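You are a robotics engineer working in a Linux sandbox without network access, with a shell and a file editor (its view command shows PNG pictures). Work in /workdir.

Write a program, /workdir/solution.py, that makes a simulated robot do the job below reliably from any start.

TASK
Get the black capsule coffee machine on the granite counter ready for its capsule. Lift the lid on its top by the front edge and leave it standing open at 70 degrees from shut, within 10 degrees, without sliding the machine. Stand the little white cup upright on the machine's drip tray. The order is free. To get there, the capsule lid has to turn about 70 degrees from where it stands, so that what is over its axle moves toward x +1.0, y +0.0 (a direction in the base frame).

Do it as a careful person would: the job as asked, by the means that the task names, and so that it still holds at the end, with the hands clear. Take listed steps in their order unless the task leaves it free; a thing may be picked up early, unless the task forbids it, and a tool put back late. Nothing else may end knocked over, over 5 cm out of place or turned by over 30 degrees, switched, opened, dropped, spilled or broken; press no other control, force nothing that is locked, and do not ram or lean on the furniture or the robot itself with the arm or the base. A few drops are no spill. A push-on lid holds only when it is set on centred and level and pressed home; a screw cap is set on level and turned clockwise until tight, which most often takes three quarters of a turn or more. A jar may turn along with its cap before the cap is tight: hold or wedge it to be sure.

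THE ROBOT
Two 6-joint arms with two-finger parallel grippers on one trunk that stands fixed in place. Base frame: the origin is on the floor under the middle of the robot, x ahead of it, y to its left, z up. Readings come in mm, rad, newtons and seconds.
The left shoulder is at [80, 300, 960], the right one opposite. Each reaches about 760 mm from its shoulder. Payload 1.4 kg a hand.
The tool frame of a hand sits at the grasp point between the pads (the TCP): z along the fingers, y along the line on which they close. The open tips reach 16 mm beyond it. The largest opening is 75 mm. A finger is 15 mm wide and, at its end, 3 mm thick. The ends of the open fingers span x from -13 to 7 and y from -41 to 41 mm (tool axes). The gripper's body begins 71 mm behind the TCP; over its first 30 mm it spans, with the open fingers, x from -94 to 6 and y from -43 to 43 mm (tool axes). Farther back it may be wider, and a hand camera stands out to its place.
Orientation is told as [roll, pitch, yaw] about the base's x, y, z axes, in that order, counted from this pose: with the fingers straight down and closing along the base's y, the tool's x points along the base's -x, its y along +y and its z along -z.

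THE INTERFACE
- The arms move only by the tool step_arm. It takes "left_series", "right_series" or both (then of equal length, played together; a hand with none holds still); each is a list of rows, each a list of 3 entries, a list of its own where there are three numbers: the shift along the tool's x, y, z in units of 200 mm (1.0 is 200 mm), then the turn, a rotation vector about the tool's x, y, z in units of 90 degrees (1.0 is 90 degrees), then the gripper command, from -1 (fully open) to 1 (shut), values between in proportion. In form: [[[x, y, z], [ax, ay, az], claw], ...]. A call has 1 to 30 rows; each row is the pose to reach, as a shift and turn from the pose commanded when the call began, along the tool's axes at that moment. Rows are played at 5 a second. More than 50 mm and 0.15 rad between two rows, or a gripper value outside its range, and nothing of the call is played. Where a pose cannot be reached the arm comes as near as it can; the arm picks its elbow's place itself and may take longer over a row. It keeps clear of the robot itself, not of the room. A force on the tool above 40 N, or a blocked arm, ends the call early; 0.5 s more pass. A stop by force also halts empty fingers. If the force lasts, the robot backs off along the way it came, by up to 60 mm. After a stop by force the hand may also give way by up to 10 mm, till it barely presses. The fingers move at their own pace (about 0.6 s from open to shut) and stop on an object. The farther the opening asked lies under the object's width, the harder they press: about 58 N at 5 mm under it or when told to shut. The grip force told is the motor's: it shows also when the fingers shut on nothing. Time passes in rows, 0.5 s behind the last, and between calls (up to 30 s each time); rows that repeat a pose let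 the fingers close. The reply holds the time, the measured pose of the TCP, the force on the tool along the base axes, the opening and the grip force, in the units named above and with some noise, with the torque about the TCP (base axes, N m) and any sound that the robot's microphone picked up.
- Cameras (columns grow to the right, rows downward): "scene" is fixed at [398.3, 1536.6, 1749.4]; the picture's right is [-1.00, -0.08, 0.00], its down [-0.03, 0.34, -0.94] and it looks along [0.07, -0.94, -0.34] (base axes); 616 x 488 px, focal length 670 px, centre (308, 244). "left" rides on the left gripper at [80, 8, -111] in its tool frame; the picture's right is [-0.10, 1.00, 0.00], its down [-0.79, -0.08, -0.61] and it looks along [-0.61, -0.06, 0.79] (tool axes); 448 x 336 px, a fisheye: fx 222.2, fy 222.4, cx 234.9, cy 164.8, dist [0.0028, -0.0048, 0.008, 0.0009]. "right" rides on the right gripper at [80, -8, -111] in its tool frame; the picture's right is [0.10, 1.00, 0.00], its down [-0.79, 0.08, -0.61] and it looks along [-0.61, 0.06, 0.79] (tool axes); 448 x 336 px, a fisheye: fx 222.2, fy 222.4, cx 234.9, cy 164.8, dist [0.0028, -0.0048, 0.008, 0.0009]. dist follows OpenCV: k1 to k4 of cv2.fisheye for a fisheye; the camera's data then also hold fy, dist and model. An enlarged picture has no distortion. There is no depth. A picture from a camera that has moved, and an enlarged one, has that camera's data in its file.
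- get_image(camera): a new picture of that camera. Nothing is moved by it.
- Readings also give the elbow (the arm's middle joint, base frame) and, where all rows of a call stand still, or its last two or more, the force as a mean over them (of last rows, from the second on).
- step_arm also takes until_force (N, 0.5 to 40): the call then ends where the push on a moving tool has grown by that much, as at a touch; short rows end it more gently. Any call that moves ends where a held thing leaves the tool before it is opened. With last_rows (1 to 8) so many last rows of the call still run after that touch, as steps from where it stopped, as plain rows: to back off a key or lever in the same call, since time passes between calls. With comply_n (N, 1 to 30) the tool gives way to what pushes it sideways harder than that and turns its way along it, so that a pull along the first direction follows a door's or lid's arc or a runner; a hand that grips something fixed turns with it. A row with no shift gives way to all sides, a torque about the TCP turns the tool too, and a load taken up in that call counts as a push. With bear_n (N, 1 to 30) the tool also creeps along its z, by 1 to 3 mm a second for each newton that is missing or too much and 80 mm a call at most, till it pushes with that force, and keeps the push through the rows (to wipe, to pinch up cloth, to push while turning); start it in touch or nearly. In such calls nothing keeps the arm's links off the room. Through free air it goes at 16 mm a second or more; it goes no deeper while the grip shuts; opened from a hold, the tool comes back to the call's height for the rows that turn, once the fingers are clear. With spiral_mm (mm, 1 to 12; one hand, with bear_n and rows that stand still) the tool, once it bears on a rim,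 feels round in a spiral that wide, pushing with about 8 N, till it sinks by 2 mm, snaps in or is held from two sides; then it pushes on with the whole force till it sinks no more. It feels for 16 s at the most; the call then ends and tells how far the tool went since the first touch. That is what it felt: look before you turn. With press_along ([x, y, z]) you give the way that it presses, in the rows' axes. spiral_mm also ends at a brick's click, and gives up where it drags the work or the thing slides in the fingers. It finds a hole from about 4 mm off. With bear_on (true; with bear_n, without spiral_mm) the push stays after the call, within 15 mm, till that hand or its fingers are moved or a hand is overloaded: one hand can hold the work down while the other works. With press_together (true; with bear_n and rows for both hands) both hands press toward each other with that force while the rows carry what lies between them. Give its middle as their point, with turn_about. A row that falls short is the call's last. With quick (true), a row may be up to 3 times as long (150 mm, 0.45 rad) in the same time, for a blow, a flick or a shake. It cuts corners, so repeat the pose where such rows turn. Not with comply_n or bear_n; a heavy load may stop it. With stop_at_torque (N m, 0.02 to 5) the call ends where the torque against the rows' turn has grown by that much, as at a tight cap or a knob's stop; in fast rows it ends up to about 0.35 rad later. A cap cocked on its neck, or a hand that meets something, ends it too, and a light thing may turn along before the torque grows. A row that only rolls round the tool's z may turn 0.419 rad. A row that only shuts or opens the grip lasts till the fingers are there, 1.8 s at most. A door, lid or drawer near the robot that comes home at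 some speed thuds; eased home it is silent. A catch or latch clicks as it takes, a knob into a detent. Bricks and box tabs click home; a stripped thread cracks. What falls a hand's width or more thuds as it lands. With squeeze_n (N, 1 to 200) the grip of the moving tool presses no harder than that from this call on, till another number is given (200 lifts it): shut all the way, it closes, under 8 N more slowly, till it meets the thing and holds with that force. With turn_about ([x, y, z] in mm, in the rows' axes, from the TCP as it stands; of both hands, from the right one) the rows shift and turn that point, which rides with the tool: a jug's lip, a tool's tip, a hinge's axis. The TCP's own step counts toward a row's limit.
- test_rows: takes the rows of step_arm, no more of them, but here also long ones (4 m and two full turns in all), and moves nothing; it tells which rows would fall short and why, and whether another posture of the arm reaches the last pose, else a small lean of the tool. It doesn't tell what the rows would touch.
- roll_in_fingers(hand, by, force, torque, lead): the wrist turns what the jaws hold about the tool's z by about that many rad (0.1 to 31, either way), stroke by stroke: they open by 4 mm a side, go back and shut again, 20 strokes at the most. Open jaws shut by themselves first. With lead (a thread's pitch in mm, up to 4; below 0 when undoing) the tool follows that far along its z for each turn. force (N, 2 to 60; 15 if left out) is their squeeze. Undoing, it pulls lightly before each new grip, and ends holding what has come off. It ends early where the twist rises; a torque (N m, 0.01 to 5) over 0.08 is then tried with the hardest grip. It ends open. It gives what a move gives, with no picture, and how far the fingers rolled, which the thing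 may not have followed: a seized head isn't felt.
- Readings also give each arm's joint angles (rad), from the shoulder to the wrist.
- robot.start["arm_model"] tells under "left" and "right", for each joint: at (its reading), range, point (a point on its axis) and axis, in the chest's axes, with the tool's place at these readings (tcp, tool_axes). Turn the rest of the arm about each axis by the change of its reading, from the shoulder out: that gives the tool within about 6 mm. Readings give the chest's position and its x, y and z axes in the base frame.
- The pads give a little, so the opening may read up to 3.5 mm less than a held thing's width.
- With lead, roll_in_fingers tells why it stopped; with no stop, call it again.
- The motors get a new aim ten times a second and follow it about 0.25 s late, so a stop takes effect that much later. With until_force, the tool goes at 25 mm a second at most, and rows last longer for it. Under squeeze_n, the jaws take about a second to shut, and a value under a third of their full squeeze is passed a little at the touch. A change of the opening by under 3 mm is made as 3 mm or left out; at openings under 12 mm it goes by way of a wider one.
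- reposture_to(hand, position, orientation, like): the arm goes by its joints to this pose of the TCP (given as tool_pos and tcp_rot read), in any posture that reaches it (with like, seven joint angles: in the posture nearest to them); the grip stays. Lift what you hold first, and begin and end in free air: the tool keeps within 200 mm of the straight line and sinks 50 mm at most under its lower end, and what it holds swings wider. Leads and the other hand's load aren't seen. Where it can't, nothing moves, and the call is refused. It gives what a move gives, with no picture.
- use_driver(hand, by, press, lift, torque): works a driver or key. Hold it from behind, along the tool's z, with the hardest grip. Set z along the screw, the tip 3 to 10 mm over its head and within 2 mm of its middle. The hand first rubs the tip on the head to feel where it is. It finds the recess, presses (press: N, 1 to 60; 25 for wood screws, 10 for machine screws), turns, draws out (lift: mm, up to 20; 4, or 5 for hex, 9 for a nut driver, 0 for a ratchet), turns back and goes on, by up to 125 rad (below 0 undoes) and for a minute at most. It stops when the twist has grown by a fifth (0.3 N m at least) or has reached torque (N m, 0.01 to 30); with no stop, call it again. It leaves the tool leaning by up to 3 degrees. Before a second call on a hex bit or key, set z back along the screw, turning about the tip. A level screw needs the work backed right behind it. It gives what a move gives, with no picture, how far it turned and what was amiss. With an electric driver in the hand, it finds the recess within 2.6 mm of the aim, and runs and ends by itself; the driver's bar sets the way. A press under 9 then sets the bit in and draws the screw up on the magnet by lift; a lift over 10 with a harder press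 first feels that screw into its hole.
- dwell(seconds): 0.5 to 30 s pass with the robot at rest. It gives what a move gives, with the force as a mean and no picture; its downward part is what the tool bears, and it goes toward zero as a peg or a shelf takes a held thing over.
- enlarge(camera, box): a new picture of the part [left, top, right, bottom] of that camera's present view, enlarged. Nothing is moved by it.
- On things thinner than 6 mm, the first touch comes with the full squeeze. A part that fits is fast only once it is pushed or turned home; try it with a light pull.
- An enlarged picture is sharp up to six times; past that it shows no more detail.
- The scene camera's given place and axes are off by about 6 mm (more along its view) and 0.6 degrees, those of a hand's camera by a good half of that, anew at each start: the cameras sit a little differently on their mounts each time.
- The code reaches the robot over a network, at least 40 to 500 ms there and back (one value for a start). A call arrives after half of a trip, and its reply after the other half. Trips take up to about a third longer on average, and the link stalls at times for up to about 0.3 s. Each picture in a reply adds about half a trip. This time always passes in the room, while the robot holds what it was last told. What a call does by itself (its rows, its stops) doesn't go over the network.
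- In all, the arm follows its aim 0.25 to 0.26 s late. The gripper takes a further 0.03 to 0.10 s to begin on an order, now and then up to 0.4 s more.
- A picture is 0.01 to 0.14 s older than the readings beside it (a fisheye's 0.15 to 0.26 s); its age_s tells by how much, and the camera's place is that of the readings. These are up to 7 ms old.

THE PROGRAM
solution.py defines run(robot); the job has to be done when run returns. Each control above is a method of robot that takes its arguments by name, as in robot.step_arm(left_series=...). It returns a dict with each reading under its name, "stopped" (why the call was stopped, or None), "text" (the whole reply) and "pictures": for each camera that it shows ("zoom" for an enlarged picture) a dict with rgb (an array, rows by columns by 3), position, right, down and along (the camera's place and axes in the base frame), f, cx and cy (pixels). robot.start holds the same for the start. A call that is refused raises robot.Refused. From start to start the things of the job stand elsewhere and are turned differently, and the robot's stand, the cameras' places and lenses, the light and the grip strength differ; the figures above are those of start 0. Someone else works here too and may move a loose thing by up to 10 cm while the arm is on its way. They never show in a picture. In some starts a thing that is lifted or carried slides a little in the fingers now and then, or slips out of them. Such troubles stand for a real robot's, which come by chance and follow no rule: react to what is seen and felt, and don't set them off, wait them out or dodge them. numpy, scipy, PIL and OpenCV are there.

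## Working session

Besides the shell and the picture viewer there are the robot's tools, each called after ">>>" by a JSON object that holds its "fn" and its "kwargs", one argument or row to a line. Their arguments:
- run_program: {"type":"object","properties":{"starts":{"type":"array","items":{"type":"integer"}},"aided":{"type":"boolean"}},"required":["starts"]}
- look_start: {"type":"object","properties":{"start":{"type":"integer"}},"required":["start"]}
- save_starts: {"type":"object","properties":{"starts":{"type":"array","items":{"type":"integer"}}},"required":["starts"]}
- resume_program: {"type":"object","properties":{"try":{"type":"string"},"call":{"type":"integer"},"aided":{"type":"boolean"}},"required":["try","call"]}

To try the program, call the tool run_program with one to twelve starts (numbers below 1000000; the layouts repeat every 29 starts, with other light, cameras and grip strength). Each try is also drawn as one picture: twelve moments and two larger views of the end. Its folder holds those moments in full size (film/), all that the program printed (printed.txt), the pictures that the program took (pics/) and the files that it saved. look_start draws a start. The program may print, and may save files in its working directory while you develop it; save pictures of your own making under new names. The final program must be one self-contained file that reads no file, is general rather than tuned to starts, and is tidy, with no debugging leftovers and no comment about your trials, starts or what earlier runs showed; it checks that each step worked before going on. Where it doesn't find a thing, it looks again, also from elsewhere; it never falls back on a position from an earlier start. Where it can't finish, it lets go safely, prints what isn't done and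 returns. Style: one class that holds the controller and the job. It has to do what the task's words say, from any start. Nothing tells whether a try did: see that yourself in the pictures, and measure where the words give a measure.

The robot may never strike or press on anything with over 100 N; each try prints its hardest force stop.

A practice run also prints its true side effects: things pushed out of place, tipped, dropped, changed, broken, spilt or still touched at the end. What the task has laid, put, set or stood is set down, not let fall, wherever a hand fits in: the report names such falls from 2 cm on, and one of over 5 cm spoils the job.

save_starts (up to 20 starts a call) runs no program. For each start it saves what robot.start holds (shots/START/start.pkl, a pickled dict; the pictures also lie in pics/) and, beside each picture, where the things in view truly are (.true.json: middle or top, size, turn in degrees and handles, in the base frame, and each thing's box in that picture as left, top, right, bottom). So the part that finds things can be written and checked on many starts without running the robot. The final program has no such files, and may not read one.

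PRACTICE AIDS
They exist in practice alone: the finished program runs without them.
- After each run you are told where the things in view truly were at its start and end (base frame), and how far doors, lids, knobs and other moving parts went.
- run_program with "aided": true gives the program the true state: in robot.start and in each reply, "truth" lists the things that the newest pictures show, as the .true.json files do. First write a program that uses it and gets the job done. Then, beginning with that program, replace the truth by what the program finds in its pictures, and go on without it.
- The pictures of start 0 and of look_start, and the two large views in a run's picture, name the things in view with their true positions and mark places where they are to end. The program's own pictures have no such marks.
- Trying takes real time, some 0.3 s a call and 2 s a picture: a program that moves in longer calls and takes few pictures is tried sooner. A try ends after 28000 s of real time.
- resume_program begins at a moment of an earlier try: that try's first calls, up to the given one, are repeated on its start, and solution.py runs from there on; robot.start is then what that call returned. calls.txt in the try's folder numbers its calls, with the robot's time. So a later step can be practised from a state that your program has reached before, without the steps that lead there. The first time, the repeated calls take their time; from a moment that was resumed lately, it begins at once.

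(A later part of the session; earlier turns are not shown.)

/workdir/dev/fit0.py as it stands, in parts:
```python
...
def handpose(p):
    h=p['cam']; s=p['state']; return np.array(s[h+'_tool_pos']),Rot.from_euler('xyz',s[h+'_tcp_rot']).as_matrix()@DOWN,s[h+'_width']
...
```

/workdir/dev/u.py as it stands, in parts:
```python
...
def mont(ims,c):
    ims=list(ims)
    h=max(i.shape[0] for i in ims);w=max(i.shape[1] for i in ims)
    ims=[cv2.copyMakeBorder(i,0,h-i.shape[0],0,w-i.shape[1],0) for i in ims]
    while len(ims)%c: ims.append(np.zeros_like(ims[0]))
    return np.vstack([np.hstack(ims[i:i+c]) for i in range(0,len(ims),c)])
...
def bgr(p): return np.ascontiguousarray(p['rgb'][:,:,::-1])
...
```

```bash
cd /workdir; cat dev/base.py dev/kin.py dev/e12.py
```

```text
import numpy as np, pickle, cv2
from scipy.spatial.transform import Rotation as Rot
DOWN=np.diag([-1.,1.,-1.])
def rz(a): return Rot.from_euler('z',a,degrees=True).as_matrix()
def ry(a): return Rot.from_euler('y',a,degrees=True).as_matrix()
def aim(az,pitch,roll=0.): return rz(az)@ry(pitch-90)@DOWN@rz(roll)
def ik(hand,p,R):
    """returns dict of j4 reach, angles deg"""
    s=1 if hand=='left' else -1
    W=p-166.2*R[:,2]-44.2*R[:,0]
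    v=W-[60,300*s,960]; a=np.arctan2(v[1],v[0]); e=np.array([np.cos(a),np.sin(a),0]); n=np.array([-e[1],e[0],0])
    z=R[:,2]; side=np.arcsin(z@n); pit=np.arctan2(z[2],z@e)
    r=v@e-20-74*np.cos(pit); h=v[2]-74*np.sin(pit); D=np.hypot(r,h)
    L1,L2=264.,252.2
    c1=np.clip((L1*L1+D*D-L2*L2)/(2*L1*D),-1,1); c2=np.clip((L2*L2+D*D-L1*L1)/(2*L2*D),-1,1)
    up=np.arctan2(h,r)+np.arccos(c1); fore=np.arctan2(h,r)-np.arccos(c2)
    x0=e*np.sin(pit)-np.array([0,0,1])*np.cos(pit)
    roll=np.arctan2(np.cross(x0,R[:,0])@z,x0@R[:,0])
    return dict(D=round(D),j1=round(np.degrees(a)),j2=round(90-np.degrees(up)),j3=round(np.degrees(up-fore)+13.7),j4=round(np.degrees(fore-pit)-13.7),j5=round(np.degrees(side)),j6=round(np.degrees(roll)))
class C:
    def __init__(s,robot):
        s.r=robot; s.last=robot.start; s.log=[]; s.claw={'left':-1.,'right':-1.}
        s.cmd={h:s.pose(h) for h in('left','right')}
    def pose(s,h):
        return np.array(s.last[h+'_tool_pos'],float),Rot.from_euler('xyz',s.last[h+'_tcp_rot']).as_matrix()@DOWN
    def upd(s,o):
        s.last={**s.last,**o}
        x=[l for l in o['text'].split('\n') if not l.startswith(('left_','right_','time_s','chest','left joints','right joints','stops so far'))]
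        if x: print('  TEXT',x)
        return o
    def move(s,h,p,R,step=35.,turn=0.12,claw=None,hold=0,quiet=False,**kw):
        p=np.array(p,float)
        if claw is not None: s.claw[h]=claw
        while True:
            p0,R0=s.cmd[h]; d=R0.T@(p-p0); w=Rot.from_matrix(R0.T@R).as_rotvec()
            n=max(1,int(np.ceil(max(np.linalg.norm(d)/step,np.linalg.norm(w)/turn)))); m=min(n,30-hold)
            rows=[[list(d*k/n/200),list(w*k/n/(np.pi/2)),s.claw[h]] for k in list(range(1,m+1))+[m]*hold]
            o=s.upd(s.r.step_arm(**{h+'_series':rows},**kw))
            s.cmd[h]=(p0+R0@d*m/n,R0@Rot.from_rotvec(w*m/n).as_matrix())
            if o['stopped']: print('STOP',o['stopped']); s.cmd[h]=s.pose(h); break
            if m==n: break
        q,Q=s.pose(h)
        if not quiet: print(h,'t',o['time_s'],'to',p.round(),'err',(q-p).round(1),np.degrees(Rot.from_matrix(Q@R.T).as_rotvec()).round(1),'F',o[h+'_ft_force'],'w',o[h+'_width'],list(o['pictures']))
        return o
    def pic(s,cam,box=None,tag=''):
        o=s.r.get_image(camera=cam) if box is None else s.r.enlarge(camera=cam,box=[int(b) for b in box])
        p=dict(o['pictures'][cam if box is None else 'zoom']); p['truth']=o.get('truth'); p['cam']=cam; p['tag']=tag; p['box']=box
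        p['state']={k:v for k,v in s.last.items() if k not in('pictures','truth','text')}
        s.log.append(p); return p
    def save(s): pickle.dump(s.log,open('log.pkl','wb'))
    def zoom_scene(s,X,half,tag=''):
        p=s.r.start['pictures']['scene'] if 'scene' in s.r.start['pictures'] else s.pic('scene')
        d=np.array(X,float)-p['position']; z=d@p['along']; c=np.array([p['cx']+p['f']*(d@p['right'])/z,p['cy']+p['f']*(d@p['down'])/z]); r=half*p['f']/z
        c=np.clip(c,[r*1.26,r],[616-r*1.26,488-r])
        return s.pic('scene',[c[0]-r*1.26,c[1]-r,c[0]+r*1.26,c[1]+r],tag)
    def zoom(s,h,X,half,tag=''):
        p,R=s.pose(h); sg=1 if h=='left' else -1
        d=R.T@(np.array(X,float)-p)-[80,8*sg,-111]
        x,y,z=d@[-0.1*sg,1,0],d@[-0.79,-0.08*sg,-0.61],d@[-0.61,-0.06*sg,0.79]
        r=np.hypot(x,y); t=np.arctan2(r,z); c=np.array([235+222*t*x/r,165+222*t*y/r]); w=min(160,222*half/np.linalg.norm(d))
        c=np.clip(c,[w,w],[448-w,336-w])
        return s.pic(h,[c[0]-w,c[1]-w,c[0]+w,c[1]+w],tag)
    def settle(s,h,p,R,tol=1.5,n=4,quiet=False,**kw):
        p=np.array(p,float); s.move(h,p,R,quiet=True,**kw); errs=[]
        for i in range(n+1):
            q,Q=s.pose(h); e=p-q; w=Rot.from_matrix(R@Q.T).as_rotvec(); errs.append(e.round(1).tolist())
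            if np.linalg.norm(e)<tol or i==n: break
            s.move(h,s.cmd[h][0]+e,Rot.from_rotvec(0.5*w).as_matrix()@s.cmd[h][1],quiet=True)
        if not quiet: print(h,'settle',p.round(),errs,np.degrees(w).round(1),s.last[h+'_ft_force'])
    def shift(s,h,d,**kw):
        return s.move(h,s.cmd[h][0]+d,s.cmd[h][1],quiet=True,**kw)
    def tr(s,name):
        o=s.r.get_image(camera='scene')
        return [t for t in o['truth'] if t['name']==name][0]
    def both(s,goals,n=1,**kw):
        ser={}
        for h,(p,R) in goals.items():
            p0,R0=s.cmd[h]; d=R0.T@(p-p0); w=Rot.from_matrix(R0.T@R).as_rotvec()
            n=max(n,int(np.ceil(max(np.linalg.norm(d)/35,np.linalg.norm(w)/0.12))))
        for h,(p,R) in goals.items():
            p0,R0=s.cmd[h]; d=R0.T@(p-p0); w=Rot.from_matrix(R0.T@R).as_rotvec()
            ser[h+'_series']=[[list(d*k/n/200),list(w*k/n/(np.pi/2)),s.claw[h]] for k in range(1,n+1)]
        o=s.upd(s.r.step_arm(**ser,**kw))
        for h in goals: s.cmd[h]=s.pose(h) if o['stopped'] else goals[h]
        return o
    def play(s,paths,**kw):
        ser={}
        for h,path in paths.items():
            p0,R0=s.cmd[h]
            ser[h+'_series']=[[list(R0.T@(p-p0)/200),list(Rot.from_matrix(R0.T@R).as_rotvec()/(np.pi/2)),s.claw[h]] for p,R in path]
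        o=s.upd(s.r.step_arm(**ser,**kw))
        for h in paths: s.cmd[h]=s.pose(h) if o['stopped'] else paths[h][-1]
        return o
class Arm:
    def __init__(s,model,chest):
        k=[0,1,3,4,5,6]; s.k=k
        s.at=np.array(model['at'])[k]; s.rng=np.array(model['range'])[k]; s.pt=np.array(model['point'])[k]+chest
        s.ax=np.array(model['axis'])[k]; s.ax/=np.linalg.norm(s.ax,axis=1)[:,None]
        s.tcp=np.array(model['tcp'])+chest; s.R0=Rot.from_matrix(np.array(model['tool_axes']).T).as_matrix()
    def fk(s,q):
        R=np.eye(3); t=np.zeros(3); P=[];A=[]
        for i in range(6):
            P.append(R@s.pt[i]+t); A.append(R@s.ax[i])
            Ri=cv2.Rodrigues(s.ax[i]*(q[i]-s.at[i]))[0]
            t=R@(s.pt[i]-Ri@s.pt[i])+t; R=R@Ri
        p=R@s.tcp+t; P=np.array(P);A=np.array(A)
        return p,R@s.R0,np.vstack([np.cross(A,p-P).T/1000,A.T])
    def ik(s,p,R,q):
        q=np.array(q,float)
        for i in range(40):
            pp,RR,J=s.fk(q); e=np.r_[(p-pp)/1000,Rot.from_matrix(R@RR.T).as_rotvec()]
            if np.abs(e).max()<1e-5: break
            d=np.linalg.solve(J.T@J+1e-6*np.eye(6),J.T@e); q+=d*min(1,0.3/np.abs(d).max())
        return q
K=np.array([110,130,90,17.5,17.5,17.5])
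def loaded(A,q0,p,R,F,tip=0.):
    q=A.ik(np.array(p,float),R,q0); _,_,J=A.fk(q); F=np.array(F,float)
    return A.fk(q+J.T@np.r_[F,np.cross(R[:,2]*tip/1000,F)]/K)[:2]
def run(robot):
    c=C(robot); np.set_printoptions(suppress=True,linewidth=200)
    T={t['name']:t for t in robot.start['truth']}
    y0=T['capsule coffee machine']['centre'][1]
    def st():
        T={t['name']:t for t in robot.get_image(camera='scene')['truth']}; return T['capsule lid']['now'],T['capsule coffee machine']['centre']
    p,R=c.pose('left'); c.move('left',[min(p[0],370),p[1],1000],DOWN,quiet=True)
    R=aim(0,39,-90); w=45
    loc=lambda w: np.array([-3,-(w/2+3)*np.sign(R[2,1]),16]); off=R@loc(w)
    c.move('left',[420,y0+60,1170],aim(-10,45),claw=1-2*w/75,quiet=True)
    c.settle('left',np.array([500,y0-4,1145])-off,R)
    c.settle('left',np.array([557,y0-4,1130])-off,R)
    def rep(tag):
        q,Q=c.pose('left'); l=loc(c.last['left_width']); print(tag,(q+Q@l).round(1),'cmd',(c.cmd['left'][0]+c.cmd['left'][1]@l).round(1),round(-np.degrees(np.arcsin(Q[2,2])),1),c.last['left_ft_force'],c.last['left_width'],c.last['left_gripper_force'],*st())
    for i in range(2): c.shift('left',[0,0,-14]); rep('down')
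    for i in range(2):
        c.shift('left',[3,0,0]); rep('fwd')
    c.zoom_scene([570,y0,1175],70)
    for w in (54,58,62,66,70,75):
        c.move('left',*c.cmd['left'],claw=1-2*w/75,hold=4,quiet=True); rep('open %d'%w)
    c.zoom_scene([570,y0,1175],70)
    c.save()
```

```bash
cd /workdir; cat dev/fit0.py dev/fit1.py dev/u.py dev/e13.py
```

```text
import sys; sys.path.insert(0,'/workdir/dev')
from u import *
from scipy.spatial.transform import Rotation as Rot
from scipy.ndimage import map_coordinates
DOWN=np.diag([-1.,1.,-1.])
P0=dict(tx0=505,ty=55,tz=932,tr=3,cx0=612,cx1=730,cy=60,cr=10,hx0=543,hy=55,hz0=1053,hz1=1085,hr=8,rx0=543,ry=60,rz0=1085,rz1=1120,rr=6,
 px0=560,px1=666,py=37,pz0=1122,pz1=1136,pr=5,lr=5.5,l0x=642,l0z=1128,l0y=40,l1x=590,l1z=1190,l1y=40,l2x=570,l2z=1215,l2y=22,l3x=564,l3z=1222)
def model(P,lid=0.):
    g=type('g',(),P); I=np.eye(3); L=[]
    def box(x0,x1,y0,y1,z0,z1,r,R=I,piv=np.zeros(3)):
        c=np.array([x0+x1,y0+y1,z0+z1])/2; L.append((R@(c-piv)+piv,R,np.array([x1-x0,y1-y0,z1-z0])/2-r,r))
    box(g.tx0,828,-g.ty,g.ty,915,g.tz,g.tr); box(g.cx0,g.cx1,-g.cy,g.cy,915,g.hz1,g.cr); box(g.hx0,660,-g.hy,g.hy,g.hz0,g.hz1,g.hr)
    box(g.rx0,g.cx1,-g.ry,g.ry,g.rz0,g.rz1,g.rr)
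    R=Rot.from_euler('y',lid,degrees=True).as_matrix(); piv=np.array([662,0,1127.])
    box(g.px0,g.px1,-g.py,g.py,g.pz0,g.pz1,g.pr,R,piv)
    for s in(1,-1):
        Q=np.array([[g.l0x,s*g.l0y,g.l0z],[g.l1x,s*g.l1y,g.l1z],[g.l2x,s*g.l2y,g.l2z],[g.l3x,0,g.l3z]],float); Q=(Q-piv)@R.T+piv
        for a,b in zip(Q,Q[1:]):
            t=(b-a)/np.linalg.norm(b-a); u=np.cross(t,[1,0,0.3]); u/=np.linalg.norm(u)
            L.append(((a+b)/2,np.c_[t,u,np.cross(t,u)],np.array([np.linalg.norm(b-a)/2,0,0]),g.lr))
    return L
def sdf(parts,X):
    return np.min([np.linalg.norm(np.maximum(np.abs((X-c)@R)-h,0),axis=-1)-r for c,R,h,r in parts],0)
def contour(parts,eye,step=5.,ids=None):
    Xs=[];Ns=[];key=[]
    for pi,(c,R,h,r) in enumerate(parts):
        e=(eye-c)@R
        for k in range(3):
            if h[k]<1: continue
            i,j=(k+1)%3,(k+2)%3
            for si in(1,-1):
                for sj in(1,-1):
                    a=np.zeros(3); a[i]=si*h[i]; a[j]=sj*h[j]; v=(e-a)[[i,j]]; d=np.linalg.norm(v); v/=d
                    for sg in(1,-1):
                        n2=v*r/d+sg*np.sqrt(max(0,1-(r/d)**2))*np.array([-v[1],v[0]])
                        K=(pi,k,si,sj,sg)
                        if ids is None and (n2[0]*si<0 or n2[1]*sj<0): continue
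                        if ids is not None and K not in ids: continue
                        m=ids[K] if ids is not None else max(2,int(2*h[k]/step))
                        n=np.zeros(3); n[[i,j]]=n2; X=np.tile(a+r*n,(m,1)); X[:,k]=((np.arange(m)+.5)/m*2-1)*h[k]
                        Xs.append(X@R.T+c); Ns.append(np.tile(R@n,(m,1))); key.append((K,m))
    return np.vstack(Xs),np.vstack(Ns),dict(key)
def outer(parts,eye,X,N):
    d=X+3*N-eye; d/=np.linalg.norm(d,axis=1)[:,None]; t=np.zeros(len(X)); low=np.full(len(X),1e9)
    for i in range(45):
        s=sdf(parts,eye+d*t[:,None]); low=np.minimum(low,s); t+=np.clip(s,4,200)
    return low>1
def handpose(p):
    h=p['cam']; s=p['state']; return np.array(s[h+'_tool_pos']),Rot.from_euler('xyz',s[h+'_tcp_rot']).as_matrix()@DOWN,s[h+'_width']
def mask(p):
    m=np.zeros(p['rgb'].shape[:2],np.uint8)
    if p['cam']=='scene': return m
    q,R,w=handpose(p)
    H=[[[x,s*(w/2+t),z] for x,t,z in[(-13,0,17),(7,0,17),(-13,4,17),(7,4,17),(-93,0,-45),(7,0,-62),(7,27,-62),(-93,20,-55)]] for s in(1,-1)]
    H.append([[x,y,z] for x in(-100,8) for y in(-50,50) for z in(-62,-110)])
    for h in H:
        h=np.array(h,float); E=np.vstack([np.linspace(a,b,6) for a in h for b in h])
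        cv2.fillConvexPoly(m,cv2.convexHull(np.round(np.clip(projc(p,E@R.T+q),-2000,2000)).astype(np.int32)),1)
    if p.get('model')=='fisheye':
        yy,xx=np.mgrid[:m.shape[0],:m.shape[1]]; m[np.hypot(xx-p['cx'],yy-p['cy'])>232]=1
    m=cv2.dilate(m,np.ones((9,9),np.uint8)); m[[0,1,-2,-1]]=1; m[:,[0,1,-2,-1]]=1
    return m
def lum(p): return np.log(cv2.GaussianBlur(p['rgb'].astype(np.float32).mean(2),(0,0),0.7)+25)
def at(im,uv,order=1): return map_coordinates(im,[uv[...,1]-.5,uv[...,0]-.5],order=order,mode='nearest')
def samples(p,parts,Rm,tm,m):
    eye=(p['position']-tm)@Rm; X,N,ids=contour(parts,eye); ok=outer(parts,eye,X,N)
    uv=projc(p,X@Rm.T+tm); ok&=at(m,uv,0)==0
    return X,N,ids,ok
def imnormal(p,X,N):
    uv=projc(p,X); T=np.cross(N,X-p['position']); T/=np.linalg.norm(T,axis=1)[:,None]
    t=projc(p,X+.5*T)-uv; n=np.c_[-t[:,1],t[:,0]]; n/=np.linalg.norm(n,axis=1)[:,None]
    return uv,n*np.sign(((projc(p,X+.5*N)-uv)*n).sum(1))[:,None]
def coarse(p,parts,Rm,tm,L,m,span=7):
    X,N,_,ok=samples(p,parts,Rm,tm,m*0); X=X[ok]@Rm.T+tm; N=N[ok]@Rm.T; Ls=cv2.GaussianBlur(L,(0,0),1.2)
    uv,n=imnormal(p,X,N); best=(-9,None); e=p['position']
    G=np.radians(np.array([[a,b,c] for a in np.arange(-span,span+.1,.7) for b in np.arange(-span,span+.1,.7) for c in(-3,0,3)]))
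    v=X.mean(0)-e; v/=np.linalg.norm(v); a=np.cross(v,[0,0,1]); a/=np.linalg.norm(a)
    Rs=Rot.from_rotvec(G@np.array([a,np.cross(v,a),v])).as_matrix()
    U=projc(p,np.einsum('kij,nj->kni',Rs,X-e)+e); good=at(m,U,0)==0
    S=(np.clip(at(Ls,U+2.5*n)-at(Ls,U-2.5*n),-.3,.8)*good).sum(1)/(good.sum(1)+20); k=S.argmax()
    return Rs[k]@Rm,Rs[k]@(tm-e)+e,S[k]
def edges(L,uv,n,rng):
    s=np.arange(-rng,rng+.01,.25); U=uv[:,None]+s[None,:,None]*n[:,None]
    g=at(L,U+1.*n[:,None])-at(L,U-1.*n[:,None]); k=(g*np.exp(-.5*(s/rng)**2)).argmax(1); r=np.arange(len(k))
    return s[k],g[r,k]
def refine(p,parts,Rm,tm,L,m,sc=1.):
    for rng in(7,6,5,4,3,3,2,2):
        X,N,ids,ok=samples(p,parts,Rm,tm,m); W=X[ok]@Rm.T+tm; uv,n=imnormal(p,W,N[ok]@Rm.T); d,g=edges(L,uv,n,rng*sc); c=W.mean(0)
        J=np.stack([((projc(p,W+D)-uv)*n).sum(1) for D in [.1*e+0*W for e in np.eye(3)]+[np.cross(e*.001,W-c) for e in np.eye(3)]],1)*10
        x=np.zeros(6)
        for it in range(6):
            w=np.clip(g-.1,0,.6)/(1+((d-J@x)/(sc*max(.6,rng/4)))**2)
            x=np.linalg.solve(J.T@(J*w[:,None])+.02*np.eye(6),J.T@(w*d))
        D=Rot.from_rotvec(x[3:]*.01).as_matrix(); Rm=D@Rm; tm=D@(tm-c)+c+x[:3]
    r=d-J@x
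    return Rm,tm,dict(n=len(d),inl=float(((np.abs(r)<1.*sc)&(g>.2)).mean()),ids=ids,ok=ok,pt=uv+d[:,None]*n,nrm=n,g=g,r=r)
def fit(p,P,y0,lid=0.):
    parts=model(P,lid); L=lum(p); m=mask(p); Rm,tm,s=coarse(p,parts,np.eye(3),np.array([0,y0,0.]),L,m)
    Rm,tm,info=refine(p,parts,Rm,tm,L,m,p['f']/222); info['coarse']=s
    return Rm,tm,info
def show(p,P,Rm,tm,S=2,lid=0):
    parts=model(P,lid); m=mask(p); X,N,_,ok=samples(p,parts,Rm,tm,m)
    im=cv2.resize(gam(bgr(p),.6),None,fx=S,fy=S,interpolation=cv2.INTER_CUBIC)
    for u in projc(p,np.r_[X[ok],[[539,36,1102],[539,-36,1102]]]@Rm.T+tm): cv2.circle(im,tuple(np.round((u*S-.5)*16).astype(int)),18,(0,255,0),-1,cv2.LINE_AA,4)
    cv2.drawContours(im,cv2.findContours(cv2.resize(m,None,fx=S,fy=S),1,2)[0],-1,(255,128,0),1)
    return im
if __name__=='__main__':
    L=pickle.load(open('runs/023_start4/log.pkl','rb')); ims=[]
    for p in L[:7]:
        Rm,tm,i=fit(p,P0,p['y0']); q,R,w=handpose(p)
        print(p['tag'],i['n'],round(i['inl'],2),round(i['coarse'],2),'true-read TCP',(q-tm)@Rm+[0,p['y0'],0]-q,'rot',np.degrees(Rot.from_matrix(Rm.T).as_rotvec()))
        ims.append(show(p,P0,Rm,tm))
    cv2.imwrite('v/m1.png',mont([ims[i] for i in(2,4,5,6)],2))
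from fit0 import *
rng=np.random.default_rng(0)
def stepmaps(p,L):
    Ls=cv2.GaussianBlur(L,(0,0),1.); ref=np.percentile(Ls,70); M=[]
    for b in range(12):
        n=np.array([np.cos(b*np.pi/6),np.sin(b*np.pi/6)])*2
        sh=lambda d: cv2.warpAffine(Ls,np.float32([[1,0,d[0]],[0,1,d[1]]]),L.shape[::-1],borderMode=cv2.BORDER_REPLICATE)
        i,o=sh(n),sh(-n); M.append(np.clip((o-i)/.6,0,1)*np.clip((ref-.45-i)/.4,0,1))
    return np.array(M)
def search(p,parts,Rm,tm,L,m,st=15,sr=3.5,pivot=None):
    X,N,_,ok=samples(p,parts,Rm,tm,m*0); X=X[ok]@Rm.T+tm; N=N[ok]@Rm.T
    uv,n=imnormal(p,X,N); k=[]; used=set()
    for i,(u,nn) in enumerate(zip(uv,n)):
        key=(int(u[0]//7),int(u[1]//7),int(np.arctan2(*nn)//1))
        if key not in used: used.add(key); k.append(i)
    X=X[k]; n=n[k]; b=np.round(np.arctan2(n[:,1],n[:,0])/(np.pi/6)).astype(int)%12
    M=stepmaps(p,L); c=handpose(p)[0] if pivot is None else pivot; sg=np.r_[[st]*3,[np.radians(sr)]*3]; H,W=L.shape
    x=rng.normal(size=(4000,6))*sg
    for wid in(6,5,4,3,2,1,1):
        Mw=np.array([cv2.GaussianBlur(cv2.dilate(a,np.ones((2*wid-1,)*2,np.uint8)),(0,0),wid*.6) for a in M]); Mw[:,m>0]=.3
        Rs=Rot.from_rotvec(x[:,3:]).as_matrix(); U=projc(p,(X-c)@Rs.transpose(0,2,1)+c+x[:,None,:3]).astype(int)
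        S=Mw[b,np.clip(U[...,1],0,H-1),np.clip(U[...,0],0,W-1)].mean(1)-.002*((x/sg)**2).sum(1)
        top=x[np.argsort(-S)[:40]]
        x=np.r_[top,top[rng.integers(0,20,1500)]+.5*(top[rng.integers(0,40,1500)]-top[rng.integers(0,40,1500)])+rng.normal(size=(1500,6))*sg*.015*wid]
    D=Rot.from_rotvec(top[0,3:]).as_matrix()
    return D@Rm,D@(tm-c)+c+top[0,:3],S.max()
def fit(p,P,y0,lid=0.):
    parts=model(P,lid); L=lum(p); m=mask(p); Rm,tm,s=search(p,parts,np.eye(3),np.array([0,y0,0.]),L,m)
    Rm,tm,info=refine(p,parts,Rm,tm,L,m,p['f']/222*.7); info['coarse']=s
    return Rm,tm,info
def digits(p,Rm,tm,B):
    g=cv2.GaussianBlur(p['rgb'].astype(np.float32).min(2),(0,0),.6); out=[]; m=mask(p)
    for s in(1,-1):
        c=np.array([B[0],s*B[1],B[2]]); yy,zz=np.mgrid[-9:9.1:.5,-9:9.1:.5]; k=np.hypot(yy,zz)<9.1
        for it in range(4):
            X=c+np.c_[0*yy[k],yy[k],zz[k]]; uv=projc(p,X@Rm.T+tm); v=at(g,uv); w=np.clip(v-np.percentile(v,50)-10,0,None)
            if w.sum()<=0: break
            c=(X*w[:,None]).sum(0)/w.sum()
        if at(m,uv,0).max()==0 and w.max()>30: out.append((s,projc(p,c@Rm.T+tm),c))
    return out
if __name__=='__main__':
    P=dict(P0,lr=4.5,hy=53,l1y=43); V=[]
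    for s in(4,6,18,27):
        for p in pickle.load(open(f'runs/023_start{s}/log.pkl','rb'))[:7]:
            Rm,tm,i=fit(p,P,p['y0']); q,R,w=handpose(p)
            print(s,p['tag'],i['n'],round(i['inl'],2),round(i['coarse'],2),(q-tm)@Rm+[0,p['y0'],0]-q,np.degrees(Rot.from_matrix(Rm.T).as_rotvec()),[d[2] for d in digits(p,Rm,tm,(539,36,1102))])
            V.append([p,Rm,tm,i,s])
    pickle.dump(V,open('/tmp/V.pkl','wb'))
import json,pickle,glob,numpy as np,cv2,sys
def mont(ims,c):
    ims=list(ims)
    h=max(i.shape[0] for i in ims);w=max(i.shape[1] for i in ims)
    ims=[cv2.copyMakeBorder(i,0,h-i.shape[0],0,w-i.shape[1],0) for i in ims]
    while len(ims)%c: ims.append(np.zeros_like(ims[0]))
    return np.vstack([np.hstack(ims[i:i+c]) for i in range(0,len(ims),c)])
def gam(im,g=0.55): return (255*(im/255.)**g).astype(np.uint8)
def bgr(p): return np.ascontiguousarray(p['rgb'][:,:,::-1])
def ray(p,u,v): return p['along']+p['right']*(u-p['cx'])/p['f']+p['down']*(v-p['cy'])/p['f']
def hit(p,u,v,ax,val):
    d=ray(p,u,v); t=(val-p['position'][ax])/d[ax]; return p['position']+t*d
def proj(p,X):
    d=np.array(X,float)-p['position']; z=d@p['along']
    return np.stack([p['cx']+p['f']*(d@p['right'])/z,p['cy']+p['f']*(d@p['down'])/z],-1)
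np.set_printoptions(precision=1,suppress=True,linewidth=200)
def projc(p,X):
    d=np.array(X,float)-p['position']; x,y,z=d@p['right'],d@p['down'],d@p['along']
    if p.get('model')=='fisheye':
        r=np.hypot(x,y)+1e-9; t=np.arctan2(r,z); k=p['dist']; t=t*(1+k[0]*t**2+k[1]*t**4+k[2]*t**6+k[3]*t**8)
        return np.stack([p['cx']+p['f']*t*x/r,p['cy']+p['fy']*t*y/r],-1)
    z=np.maximum(z,1)
    return np.stack([p['cx']+p['f']*x/z,p['cy']+p.get('fy',p['f'])*y/z],-1)
def seg(a,b,n=12): return np.linspace(np.array(a,float),np.array(b,float),n)
def boxl(x0,x1,y0,y1,z0,z1):
    L=[]
    for y in(y0,y1):
        for z in(z0,z1): L.append(seg([x0,y,z],[x1,y,z]))
        for x in(x0,x1): L.append(seg([x,y,z0],[x,y,z1]))
    for x in(x0,x1):
        for z in(z0,z1): L.append(seg([x,y0,z],[x,y1,z]))
    return L
def circ(c,r,ax=2,n=40):
    t=np.linspace(0,2*np.pi,n); P=np.zeros((n,3)); i,j=[k for k in range(3) if k!=ax]; P[:,i]=r*np.cos(t); P[:,j]=r*np.sin(t); return P+c
def draw(p,L,S=2,col=(0,255,0),g=0.7,im=None):
    if im is None: im=cv2.resize(gam(bgr(p),g),None,fx=S,fy=S,interpolation=cv2.INTER_CUBIC)
    for l in L:
        uv=np.clip(projc(p,l)*S-0.5,-5000,5000)
        cv2.polylines(im,[np.round(uv*16).astype(np.int32)],False,col,1,cv2.LINE_AA,4)
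    return im
def cupaxis(t): a=np.radians(t['yaw']); return np.array(t['centre'][:2])-12.5*np.array([np.cos(a),np.sin(a)])
def run(robot):
    c=C(robot); np.set_printoptions(suppress=True,linewidth=200)
    T={t['name']:t for t in robot.start['truth']}
    y0=T['capsule coffee machine']['centre'][1]
    t=T.get('espresso cup')
    for h in('left','right'):
        p,R=c.pose(h); c.move(h,[min(p[0],370),p[1],1000],DOWN,quiet=True)
    def shot(h,p,R,tag,claw=None):
        c.move(h,p,R,quiet=True,claw=claw,hold=1); o=c.pic(h,tag=tag); return o
    c.move('left',[400,250,1150],aim(-10,45),quiet=True)
    shot('left',[430,150,1200],aim(0,35),'survey')
    shot('left',[450,y0,1260],aim(0,45),'high')
    R=aim(0,37,-90)
    shot('left',[480,y0,1190],R,'prepop0',claw=0)
    shot('left',[535,y0,1160],R,'prepop1')
    shot('left',[490,y0,1135],aim(0,0,-90),'prelift',claw=1)
    shot('left',[450,y0,1100],aim(0,12,0),'front',claw=-1)
    shot('left',[450,y0,1000],aim(0,12,0),'preplace')
    shot('left',[450,y0-150,1000],aim(0,12,0),'side')
    c.move('left',[400,300,1100],aim(0,45),quiet=True)
    o=shot('right',[480,-180,1130],aim(10,70),'cupsurvey')
    shot('right',[520,-100,1120],aim(20,60),'cupsurvey2')
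    if t is None: t=[x for x in o['truth'] if x['name']=='espresso cup'][0]
    a=np.radians(t['yaw']); cup=np.array([t['centre'][0]-12.5*np.cos(a),t['centre'][1]-12.5*np.sin(a),960])
    R=aim(np.degrees(np.arctan2(cup[1]+300,cup[0]-60))-5,38)
    shot('right',cup-R[:,2]*90+[0,0,40],R,'pregrasp0')
    shot('right',cup-R[:,2]*65+[0,0,8],R,'pregrasp1')
    for p in c.log: p['y0']=y0; p['cup']=t; p['arm']=robot.start['arm_model']
    c.save()
```

```bash
cd /workdir
cat dev/z.py; cat > /tmp/a.py <<'E'
import sys; sys.path.insert(0,'/workdir/dev')
from u import *
ims=[]
for s in (0,4,8,21,27,13):
    S=pickle.load(open(f'shots/{s}/start.pkl','rb'))
    ims.append(bgr(S['pictures']['scene']))
cv2.imwrite('v/m1.png',mont(ims,3))
print(S.keys()); print({k:v for k,v in S['pictures']['scene'].items() if k!='rgb'})
print(S['arm_model']['left'])
E
python3 /tmp/a.py; cat shots/4/pics/*scene.true.json | head -c 2500
```

```text
import sys; sys.path.insert(0,'/workdir/dev')
from u import *
d=sorted(glob.glob('/workdir/runs/*'))[-1] if len(sys.argv)<2 or sys.argv[1]=='-' else '/workdir/runs/'+sys.argv[1]
L=pickle.load(open(d+'/log.pkl','rb'))
s=float(sys.argv[2]) if len(sys.argv)>2 else 1.
c=int(sys.argv[3]) if len(sys.argv)>3 else 2
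if len(sys.argv)>4: L=[L[int(i)] for i in sys.argv[4].split(',')]
cv2.imwrite('/workdir/v/m2.png',mont([cv2.resize(gam(bgr(p),0.5),None,fx=s,fy=s,interpolation=cv2.INTER_AREA) for p in L],c)); print(d,len(L))
dict_keys(['stopped', 'text', 'time_s', 'left_tool_pos', 'left_tcp_rot', 'left_ft_force', 'left_wrist_torque', 'left_width', 'left_gripper_force', 'left_joint angles', 'left_elbow', 'right_tool_pos', 'right_tcp_rot', 'right_ft_force', 'right_wrist_torque', 'right_width', 'right_gripper_force', 'right_joint angles', 'right_elbow', 'chest position', 'chest axes', 'pictures', 'arm_model'])
{'position': array([ 426.1, -870.5, 1379.9]), 'right': array([ 1. , -0.1,  0. ]), 'down': array([-0. , -0.2, -1. ]), 'along': array([ 0.1,  1. , -0.2]), 'f': 665.3, 'cx': 308.0, 'cy': 244.0, 'age_s': 0.105}
{'at': [0.00454, 0.46618, 0.0, 1.62473, 1.05034, 1.56207, -0.00506], 'range': [[-2.58309, 3.01942], [-1.53589, 2.05949], [0.0, 0.0], [0.03491, 3.05433], [-1.53589, 1.53589], [0.03491, 3.10669], [-2.05949, 2.05949]], 'point': [[60.0, 300.0, -40.9], [80.0, 299.9, 0.0], [80.0, 299.9, 0.0], [198.7, 299.4, 235.8], [441.1, 298.3, 166.1], [480.6, 298.1, 92.1], [441.1, 298.0, 56.8]], 'axis': [[0.0, 0.0, -1.0], [0.0045, 1.0, 0.0], [0.0, 0.0, 0.0], [0.0045, 1.0, 0.0], [0.0045, 1.0, 0.0], [1.0, -0.0045, 0.0003], [-0.0003, 0.0088, 1.0]], 'slides': [False, False, False, False, False, False, False], 'tcp': [397.2, 297.3, -74.2], 'tool_axes': [[-1.0, 0.0096, -0.0004], [0.0096, 0.9999, -0.0088], [0.0003, -0.0088, -1.0]]}
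{"time_s": 0.0, "things": [{"name": "capsule lid", "centre": [608.0, 100.0, 1139.0], "handles": [[564.0, 100.0, 1222.0]], "moves": "turns", "axis": [0.0, 1.0, 0.0], "pivot": [662.0, 100.0, 1127.0], "now": -0.0, "shut_open": [0.0, 75.0], "box": [329, 249, 383, 305]}, {"name": "espresso cup", "centre": [600.0, -51.0, 944.0], "size": [91.0, 66.0, 58.0], "yaw": -58.0, "tilt": 0, "foot_top_z": [915.0, 973.0], "handles": [[621.0, -85.0, 946.0]], "box": [338, 391, 376, 435]}, {"name": "coffee machine drip tray", "top": [557.0, 100.0, 932.0], "size": [90.0, 90.0], "yaw": -90.0}, {"name": "detergent drawer", "centre": [545.0, -315.0, 795.0], "handles": [[461.0, -315.0, 788.0]], "moves": "slides", "axis": [-1.0, 0.0, 0.0], "now": 0.0, "shut_open": [0.0, 150.0]}, {"name": "washer program dial", "centre": [476.0, -492.0, 805.0], "handles": [[467.0, -492.0, 805.0]], "moves": "turns", "axis": [1.0, 0.0, 0.0], "pivot": [485.0, -492.0, 805.0], "now": -0.0, "shut_open": [0.0, 310.0]}, {"name": "mild roast capsule", "centre": [670.0, -200.0, 928.0], "size": [35.0, 35.0, 27.0], "yaw": 0.0, "tilt": 0, "foot_top_z": [915.0, 942.0], "box": [403, 456, 424, 479]}, {"name": "washer hot wash button", "centre": [484.0, -602.0, 772.0], "handles": [[482.0, -602.0, 772.0]], "moves": "slides", "axis": [1.0, 0.0, 0.0], "now": -0.0, "shut_open": [0.0, 2.0]}, {"name": "capsule coffee machine", "centre": [667.0, 100.0, 1017.0], "size": [120.0, 323.0, 205.0], "yaw": -90.0, "tilt": 0, "foot_top_z": [915.0, 1120.0], "box": [304, 292, 464, 405]}, {"name": "washer fast spin button", "centre": [484.0, -650.0, 772.0], "handles": [[482.0, -650.0, 772.0]], "moves": "slides", "axis": [1.0, 0.0, 0.0], "now": -0.0, "shut_open": [0.0, 2.0]}, {"name": "utensil drawer", "centre": [694.0, 25.0, 784.0], "handles": [[468.0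, 25.0, 801.0]], "moves": "slides", "axis": [-1.0, 0.0, 0.0], "now": 0.0, "shut_open": [0.0, 440.0]}, {"name": "washer extra rinse button", "centre": [484.0, -698.0, 772.0], "handles": [[482.0, -698.0, 772.0]], "moves": "slides", "axis": [1.0, 0.0, 0.0], "now": -0.0, "shut_open": [0.0, 2.0]}]}
```

View /workdir/v/m1.png

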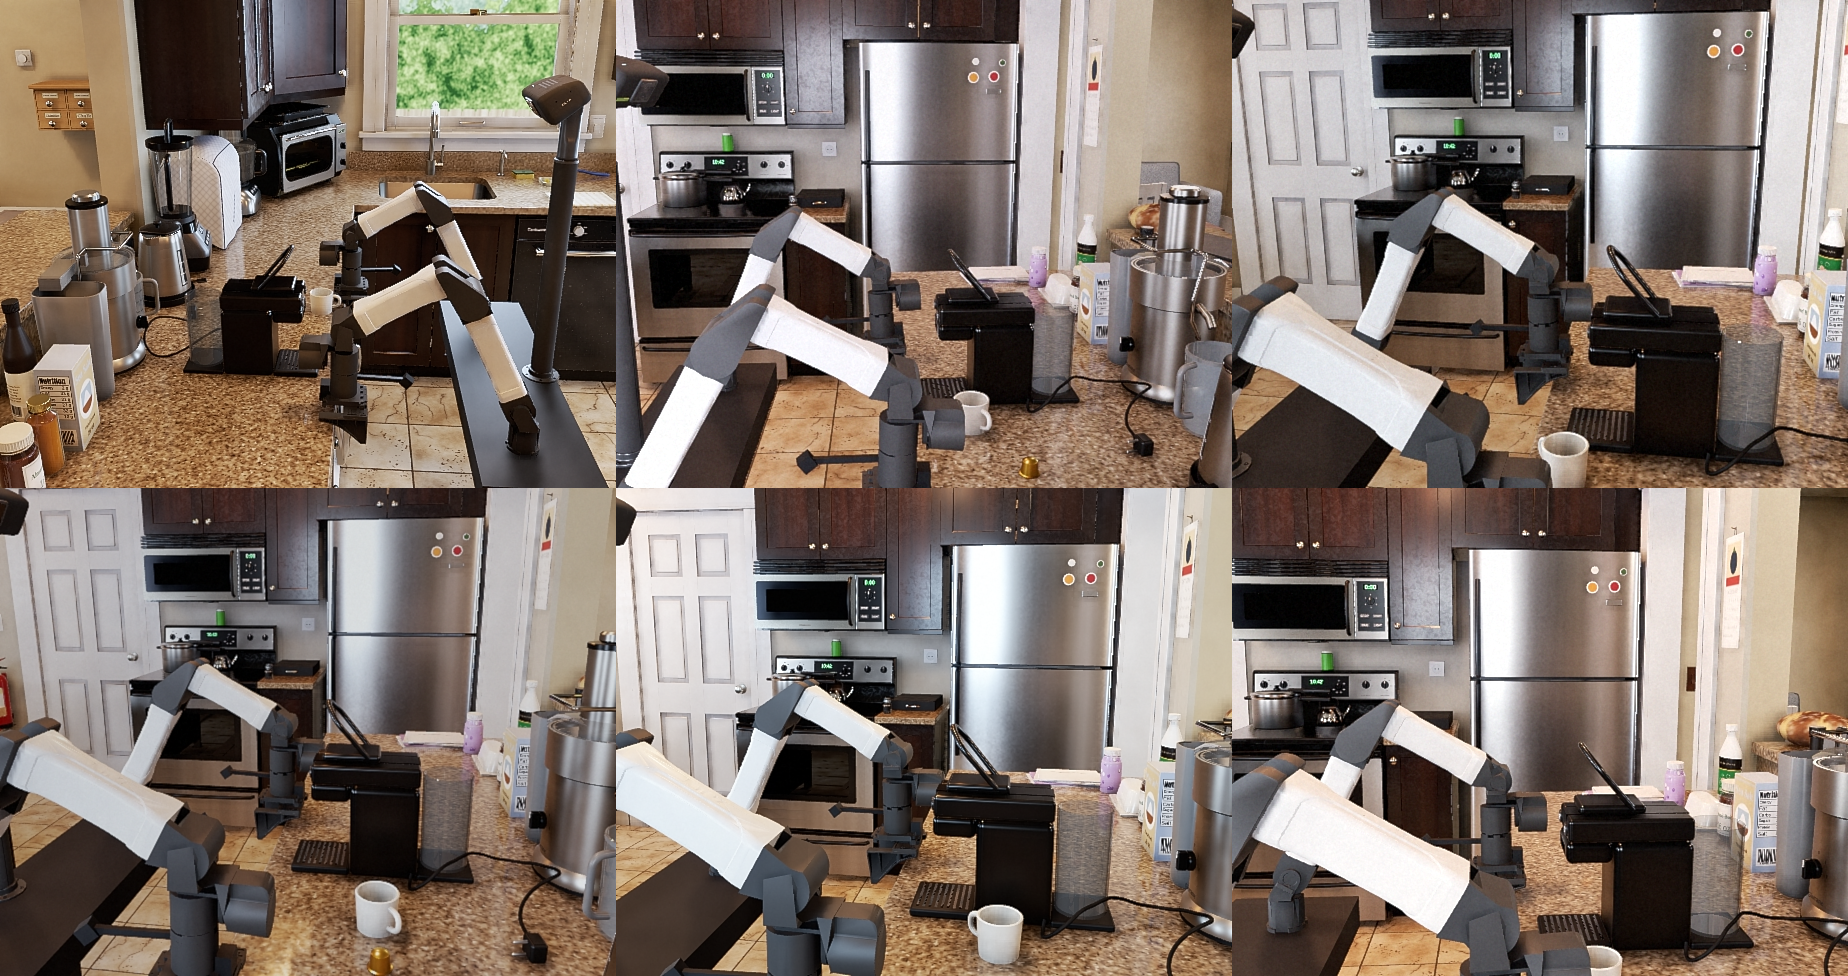

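```bash
cd /workdir; cat > dev/k2.py <<'E'
import numpy as np, cv2, pickle
from scipy.spatial.transform import Rotation as Rot
DOWN=np.diag([-1.,1.,-1.])
SIDE={'left':1,'right':-1}
def rz(a): c,s=np.cos(a),np.sin(a); return np.array([[c,-s,0],[s,c,0],[0,0,1.]])
def ry(a): c,s=np.cos(a),np.sin(a); return np.array([[c,0,s],[0,1.,0],[-s,0,c]])
LEVEL=ry(-np.pi/2)@DOWN
def aim(az,pitch,roll=0.): return rz(np.radians(az))@ry(np.radians(pitch))@LEVEL@rz(np.radians(roll))
L1,L2,L3=264.,252.2,74.
BEND=np.radians(13.7)
LO=np.radians([-140,-88,14,-88,-88,-118]); HI=np.radians([140,118,175,88,88,118])
def fk(hand,q):
    up=np.pi/2-q[1]; fore=up-q[2]+BEND; pit=up-q[2]-q[3]
    r=20+L1*np.cos(up)+L2*np.cos(fore)+L3*np.cos(pit); h=L1*np.sin(up)+L2*np.sin(fore)+L3*np.sin(pit)
    R=rz(q[0])@ry(-pit)@rz(q[4])@LEVEL@rz(q[5])
    return np.array([60+r*np.cos(q[0]),300*SIDE[hand]+r*np.sin(q[0]),960+h])+R@[44.2,0,166.2],R
def ik(hand,p,R):
    v=p-R@[44.2,0,166.2]-[60,300*SIDE[hand],960]; a=np.arctan2(v[1],v[0]); Q=rz(-a)@R
    side=np.arcsin(np.clip(Q[1,2],-1,1)); pit=np.arctan2(Q[2,2],Q[0,2])
    r=np.hypot(v[0],v[1])-20-L3*np.cos(pit); h=v[2]-L3*np.sin(pit); D=np.hypot(r,h)
    up=np.arctan2(h,r)+np.arccos(np.clip((L1*L1+D*D-L2*L2)/(2*L1*D),-1,1))
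    fore=np.arctan2(h,r)-np.arccos(np.clip((L2*L2+D*D-L1*L1)/(2*L2*D),-1,1))
    M=(ry(-pit)@rz(side)@LEVEL).T@Q
    return np.array([a,np.pi/2-up,up-fore+BEND,fore-pit-BEND,side,np.arctan2(M[1,0],M[0,0])])
E
cat > /tmp/a.py <<'E'
import sys; sys.path.insert(0,'/workdir/dev')
from k2 import *
import fit0
from fit0 import handpose
np.set_printoptions(precision=1,suppress=True,linewidth=200)
for s in (4,):
  for p in pickle.load(open(f'runs/023_start{s}/log.pkl','rb')):
    h=p['cam']; q,R,w=handpose(p); j=ik(h,q,R); J=np.array(p['state'][h+'_joint angles'])[[0,1,3,4,5,6]]
    pp,RR=fk(h,j)
    print(h,p['tag'],np.degrees(j),np.degrees(J),np.abs(pp-q).max().round(3), (p['position']-q)@R, p['age_s'])
print({k:v for k,v in p.items() if k not in('rgb','state','truth','arm')})
E
python3 /tmp/a.py; cat dev/fit2.py | head -60
```

```text
left survey [-30.    4.5  61.2  63.   23.8 -18. ] [ 30.1   4.5  61.4  62.8 113.9  18. ] 0.0 [  79.7    6.8 -110.4] 0.252
left high [-31.2  26.5  19.8  88.3  23.9 -20.4] [ 31.2  26.6  19.8  88.3 113.9  20.5] 0.0 [  80.1    7.8 -111.2] 0.246
left prepop0 [ -24.7   -5.4   95.4   33.5   20.5 -103. ] [ 24.7  -5.4  95.4  33.5 110.6 103. ] 0.0 [  81.2    7.5 -110.2] 0.233
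left prepop1 [ -21.2    4.1   92.2   26.8   18.1 -101.5] [ 21.2   4.1  92.2  26.8 108.1 101.5] 0.0 [  80.9    7.3 -110.3] 0.226
left prelift [-25.   -1.1 139.9 -56.   24.7 -87.2] [ 25.   -1.1 140.  -56.1 114.8  87.3] 0.0 [  81.1    7.6 -110.2] 0.241
left front [-35.7  -9.4 133.5 -27.   35.2  -4.4] [ 35.7  -9.5 133.6 -27.  125.2   4.5] 0.0 [  80.     7.2 -110.3] 0.252
left preplace [-35.1   6.9 144.  -54.2  34.8  -4.3] [ 35.2   6.9 144.1 -54.4 124.9   4.2] 0.0 [  80.2    7.1 -110.3] 0.255
left side [-52.5  24.7 118.1 -43.7  51.8  -7.1] [ 52.5  24.7 118.3 -43.9 141.8   7.1] 0.0 [  79.9    6.8 -110. ] 0.236
right cupsurvey [ 5.5 22.  64.2 85.7 -0.1  2.7] [ 5.5 21.9 64.4 85.6 90.1  2.7] 0.0 [  79.9   -8.2 -110.7] 0.192
right cupsurvey2 [14.7 24.6 65.2 73.5  1.7  3. ] [14.8 24.5 65.4 73.4 88.3  3. ] 0.0 [  80.    -8.1 -110.1] 0.184
right pregrasp0 [ 20.3   6.9 110.4  24.9  -1.7   6.8] [ 20.3   6.9 110.4  24.8  91.8   6.9] 0.0 [  79.9   -7.9 -110.4] 0.2
right pregrasp1 [ 20.8   5.5 114.5  19.5  -3.5   7.3] [ 20.8   5.5 114.7  19.4  93.6   7.3] 0.0 [  80.2   -8.1 -110.3] 0.193
{'position': array([ 317.7, -197.5,  972.1]), 'right': array([-0.3,  1. , -0. ]), 'down': array([0.2, 0.1, 1. ]), 'along': array([ 0.9,  0.3, -0.2]), 'f': 222.2, 'cx': 234.9, 'cy': 164.8, 'fy': 222.4, 'dist': array([ 0., -0.,  0.,  0.]), 'model': 'fisheye', 'age_s': 0.193, 'cam': 'right', 'tag': 'pregrasp1', 'box': None, 'y0': 100.0, 'cup': {'name': 'espresso cup', 'centre': [600.0, -51.0, 944.0], 'size': [91.0, 66.0, 58.0], 'yaw': -58.0, 'tilt': 0, 'foot_top_z': [915.0, 973.0], 'handles': [[621.0, -85.0, 946.0]]}}
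from fit1 import *
V=pickle.load(open('/tmp/V.pkl','rb')); P=dict(P0,lr=4.5,hy=53,l1y=43)
V=[v for v in V if v[0]['tag']!='preplace' or v[4]==4]
sig={k:6. for k in P}
for k,s in dict(tx0=.3,tz=.3,l3x=.5,l3z=.5,rz1=.5,tr=1,cr=2,hr=2,rr=2,pr=1,l0x=4,l0z=.1).items(): sig[k]=s
keys=list(P); Pin=dict(P); B=(539,36,1102)
for it,rg in enumerate((5,5,4,4,3,3,2,2,2)):
    n=len(keys)+6*len(V); H=np.zeros((n,n)); b=np.zeros(n); inl=[]
    Ms=[model(dict(P,**{k:P[k]+.1})) for k in keys]; parts=model(P)
    for vi,v in enumerate(V):
        p,Rm,tm=v[:3]; L=lum(p); m=mask(p); eye=(p['position']-tm)@Rm
        X,N,ids,ok=samples(p,parts,Rm,tm,m); W=X[ok]@Rm.T+tm; uv,nr=imnormal(p,W,N[ok]@Rm.T); d,g=edges(L,uv,nr,rg); c=W.mean(0)
        D6=lambda W:[.1*e+0*W for e in np.eye(3)]+[np.cross(e*.001,W-c) for e in np.eye(3)]
        Jp=np.stack([((projc(p,contour(M,eye,ids=ids)[0][ok]@Rm.T+tm)-uv)*nr).sum(1) for M in Ms]+[((projc(p,W+D)-uv)*nr).sum(1) for D in D6(W)],1)*10
        w=np.clip(g-.1,0,.6)/(1+(d/max(.6,rg/3))**2); inl.append(((abs(d)<.8)&(g>.2)).mean())
        for s,u,_ in digits(p,Rm,tm,B):
            Wb=np.array([[B[0],s*B[1],B[2]]])@Rm.T+tm; u0=projc(p,Wb)[0]
            Jb=np.c_[np.zeros((2,len(keys))),np.stack([projc(p,Wb+D)[0]-u0 for D in D6(Wb)],1)*10]
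            Jp=np.r_[Jp,Jb]; d=np.r_[d,u-u0]; w=np.r_[w,[6/(1+((u-u0)**2).sum()/rg**2)]*2]
        ix=np.r_[:len(keys),len(keys)+6*vi:len(keys)+6*vi+6]; H[np.ix_(ix,ix)]+=Jp.T@(Jp*w[:,None]); b[ix]+=Jp.T@(w*d); v[3]=c
    for i,k in enumerate(keys): H[i,i]+=20/sig[k]**2; b[i]+=20*(Pin[k]-P[k])/sig[k]**2
    x=np.linalg.solve(H+.02*np.eye(n),b)
    for i,k in enumerate(keys): P[k]+=x[i]
    for vi,v in enumerate(V):
        y=x[len(keys)+6*vi:][:6]; D=Rot.from_rotvec(y[3:]*.01).as_matrix(); v[1]=D@v[1]; v[2]=D@(v[2]-v[3])+v[3]+y[:3]
    print(it,round(np.mean(inl),3))
print({k:round(float(a),1) for k,a in P.items()})
for v,i in zip(V,inl):
    p,Rm,tm=v[:3]; q,R,w=handpose(p); print(v[4],p['tag'],round(i,2),(q-tm)@Rm+[0,p['y0'],0]-q,np.degrees(Rot.from_matrix(Rm.T).as_rotvec()))
pickle.dump((V,P),open('/tmp/V2.pkl','wb'))
cv2.imwrite('v/m1.png',mont([show(V[i][0],P,V[i][1],V[i][2],3)[:620,150:1250] for i in(0,2,4,5)],2))
```

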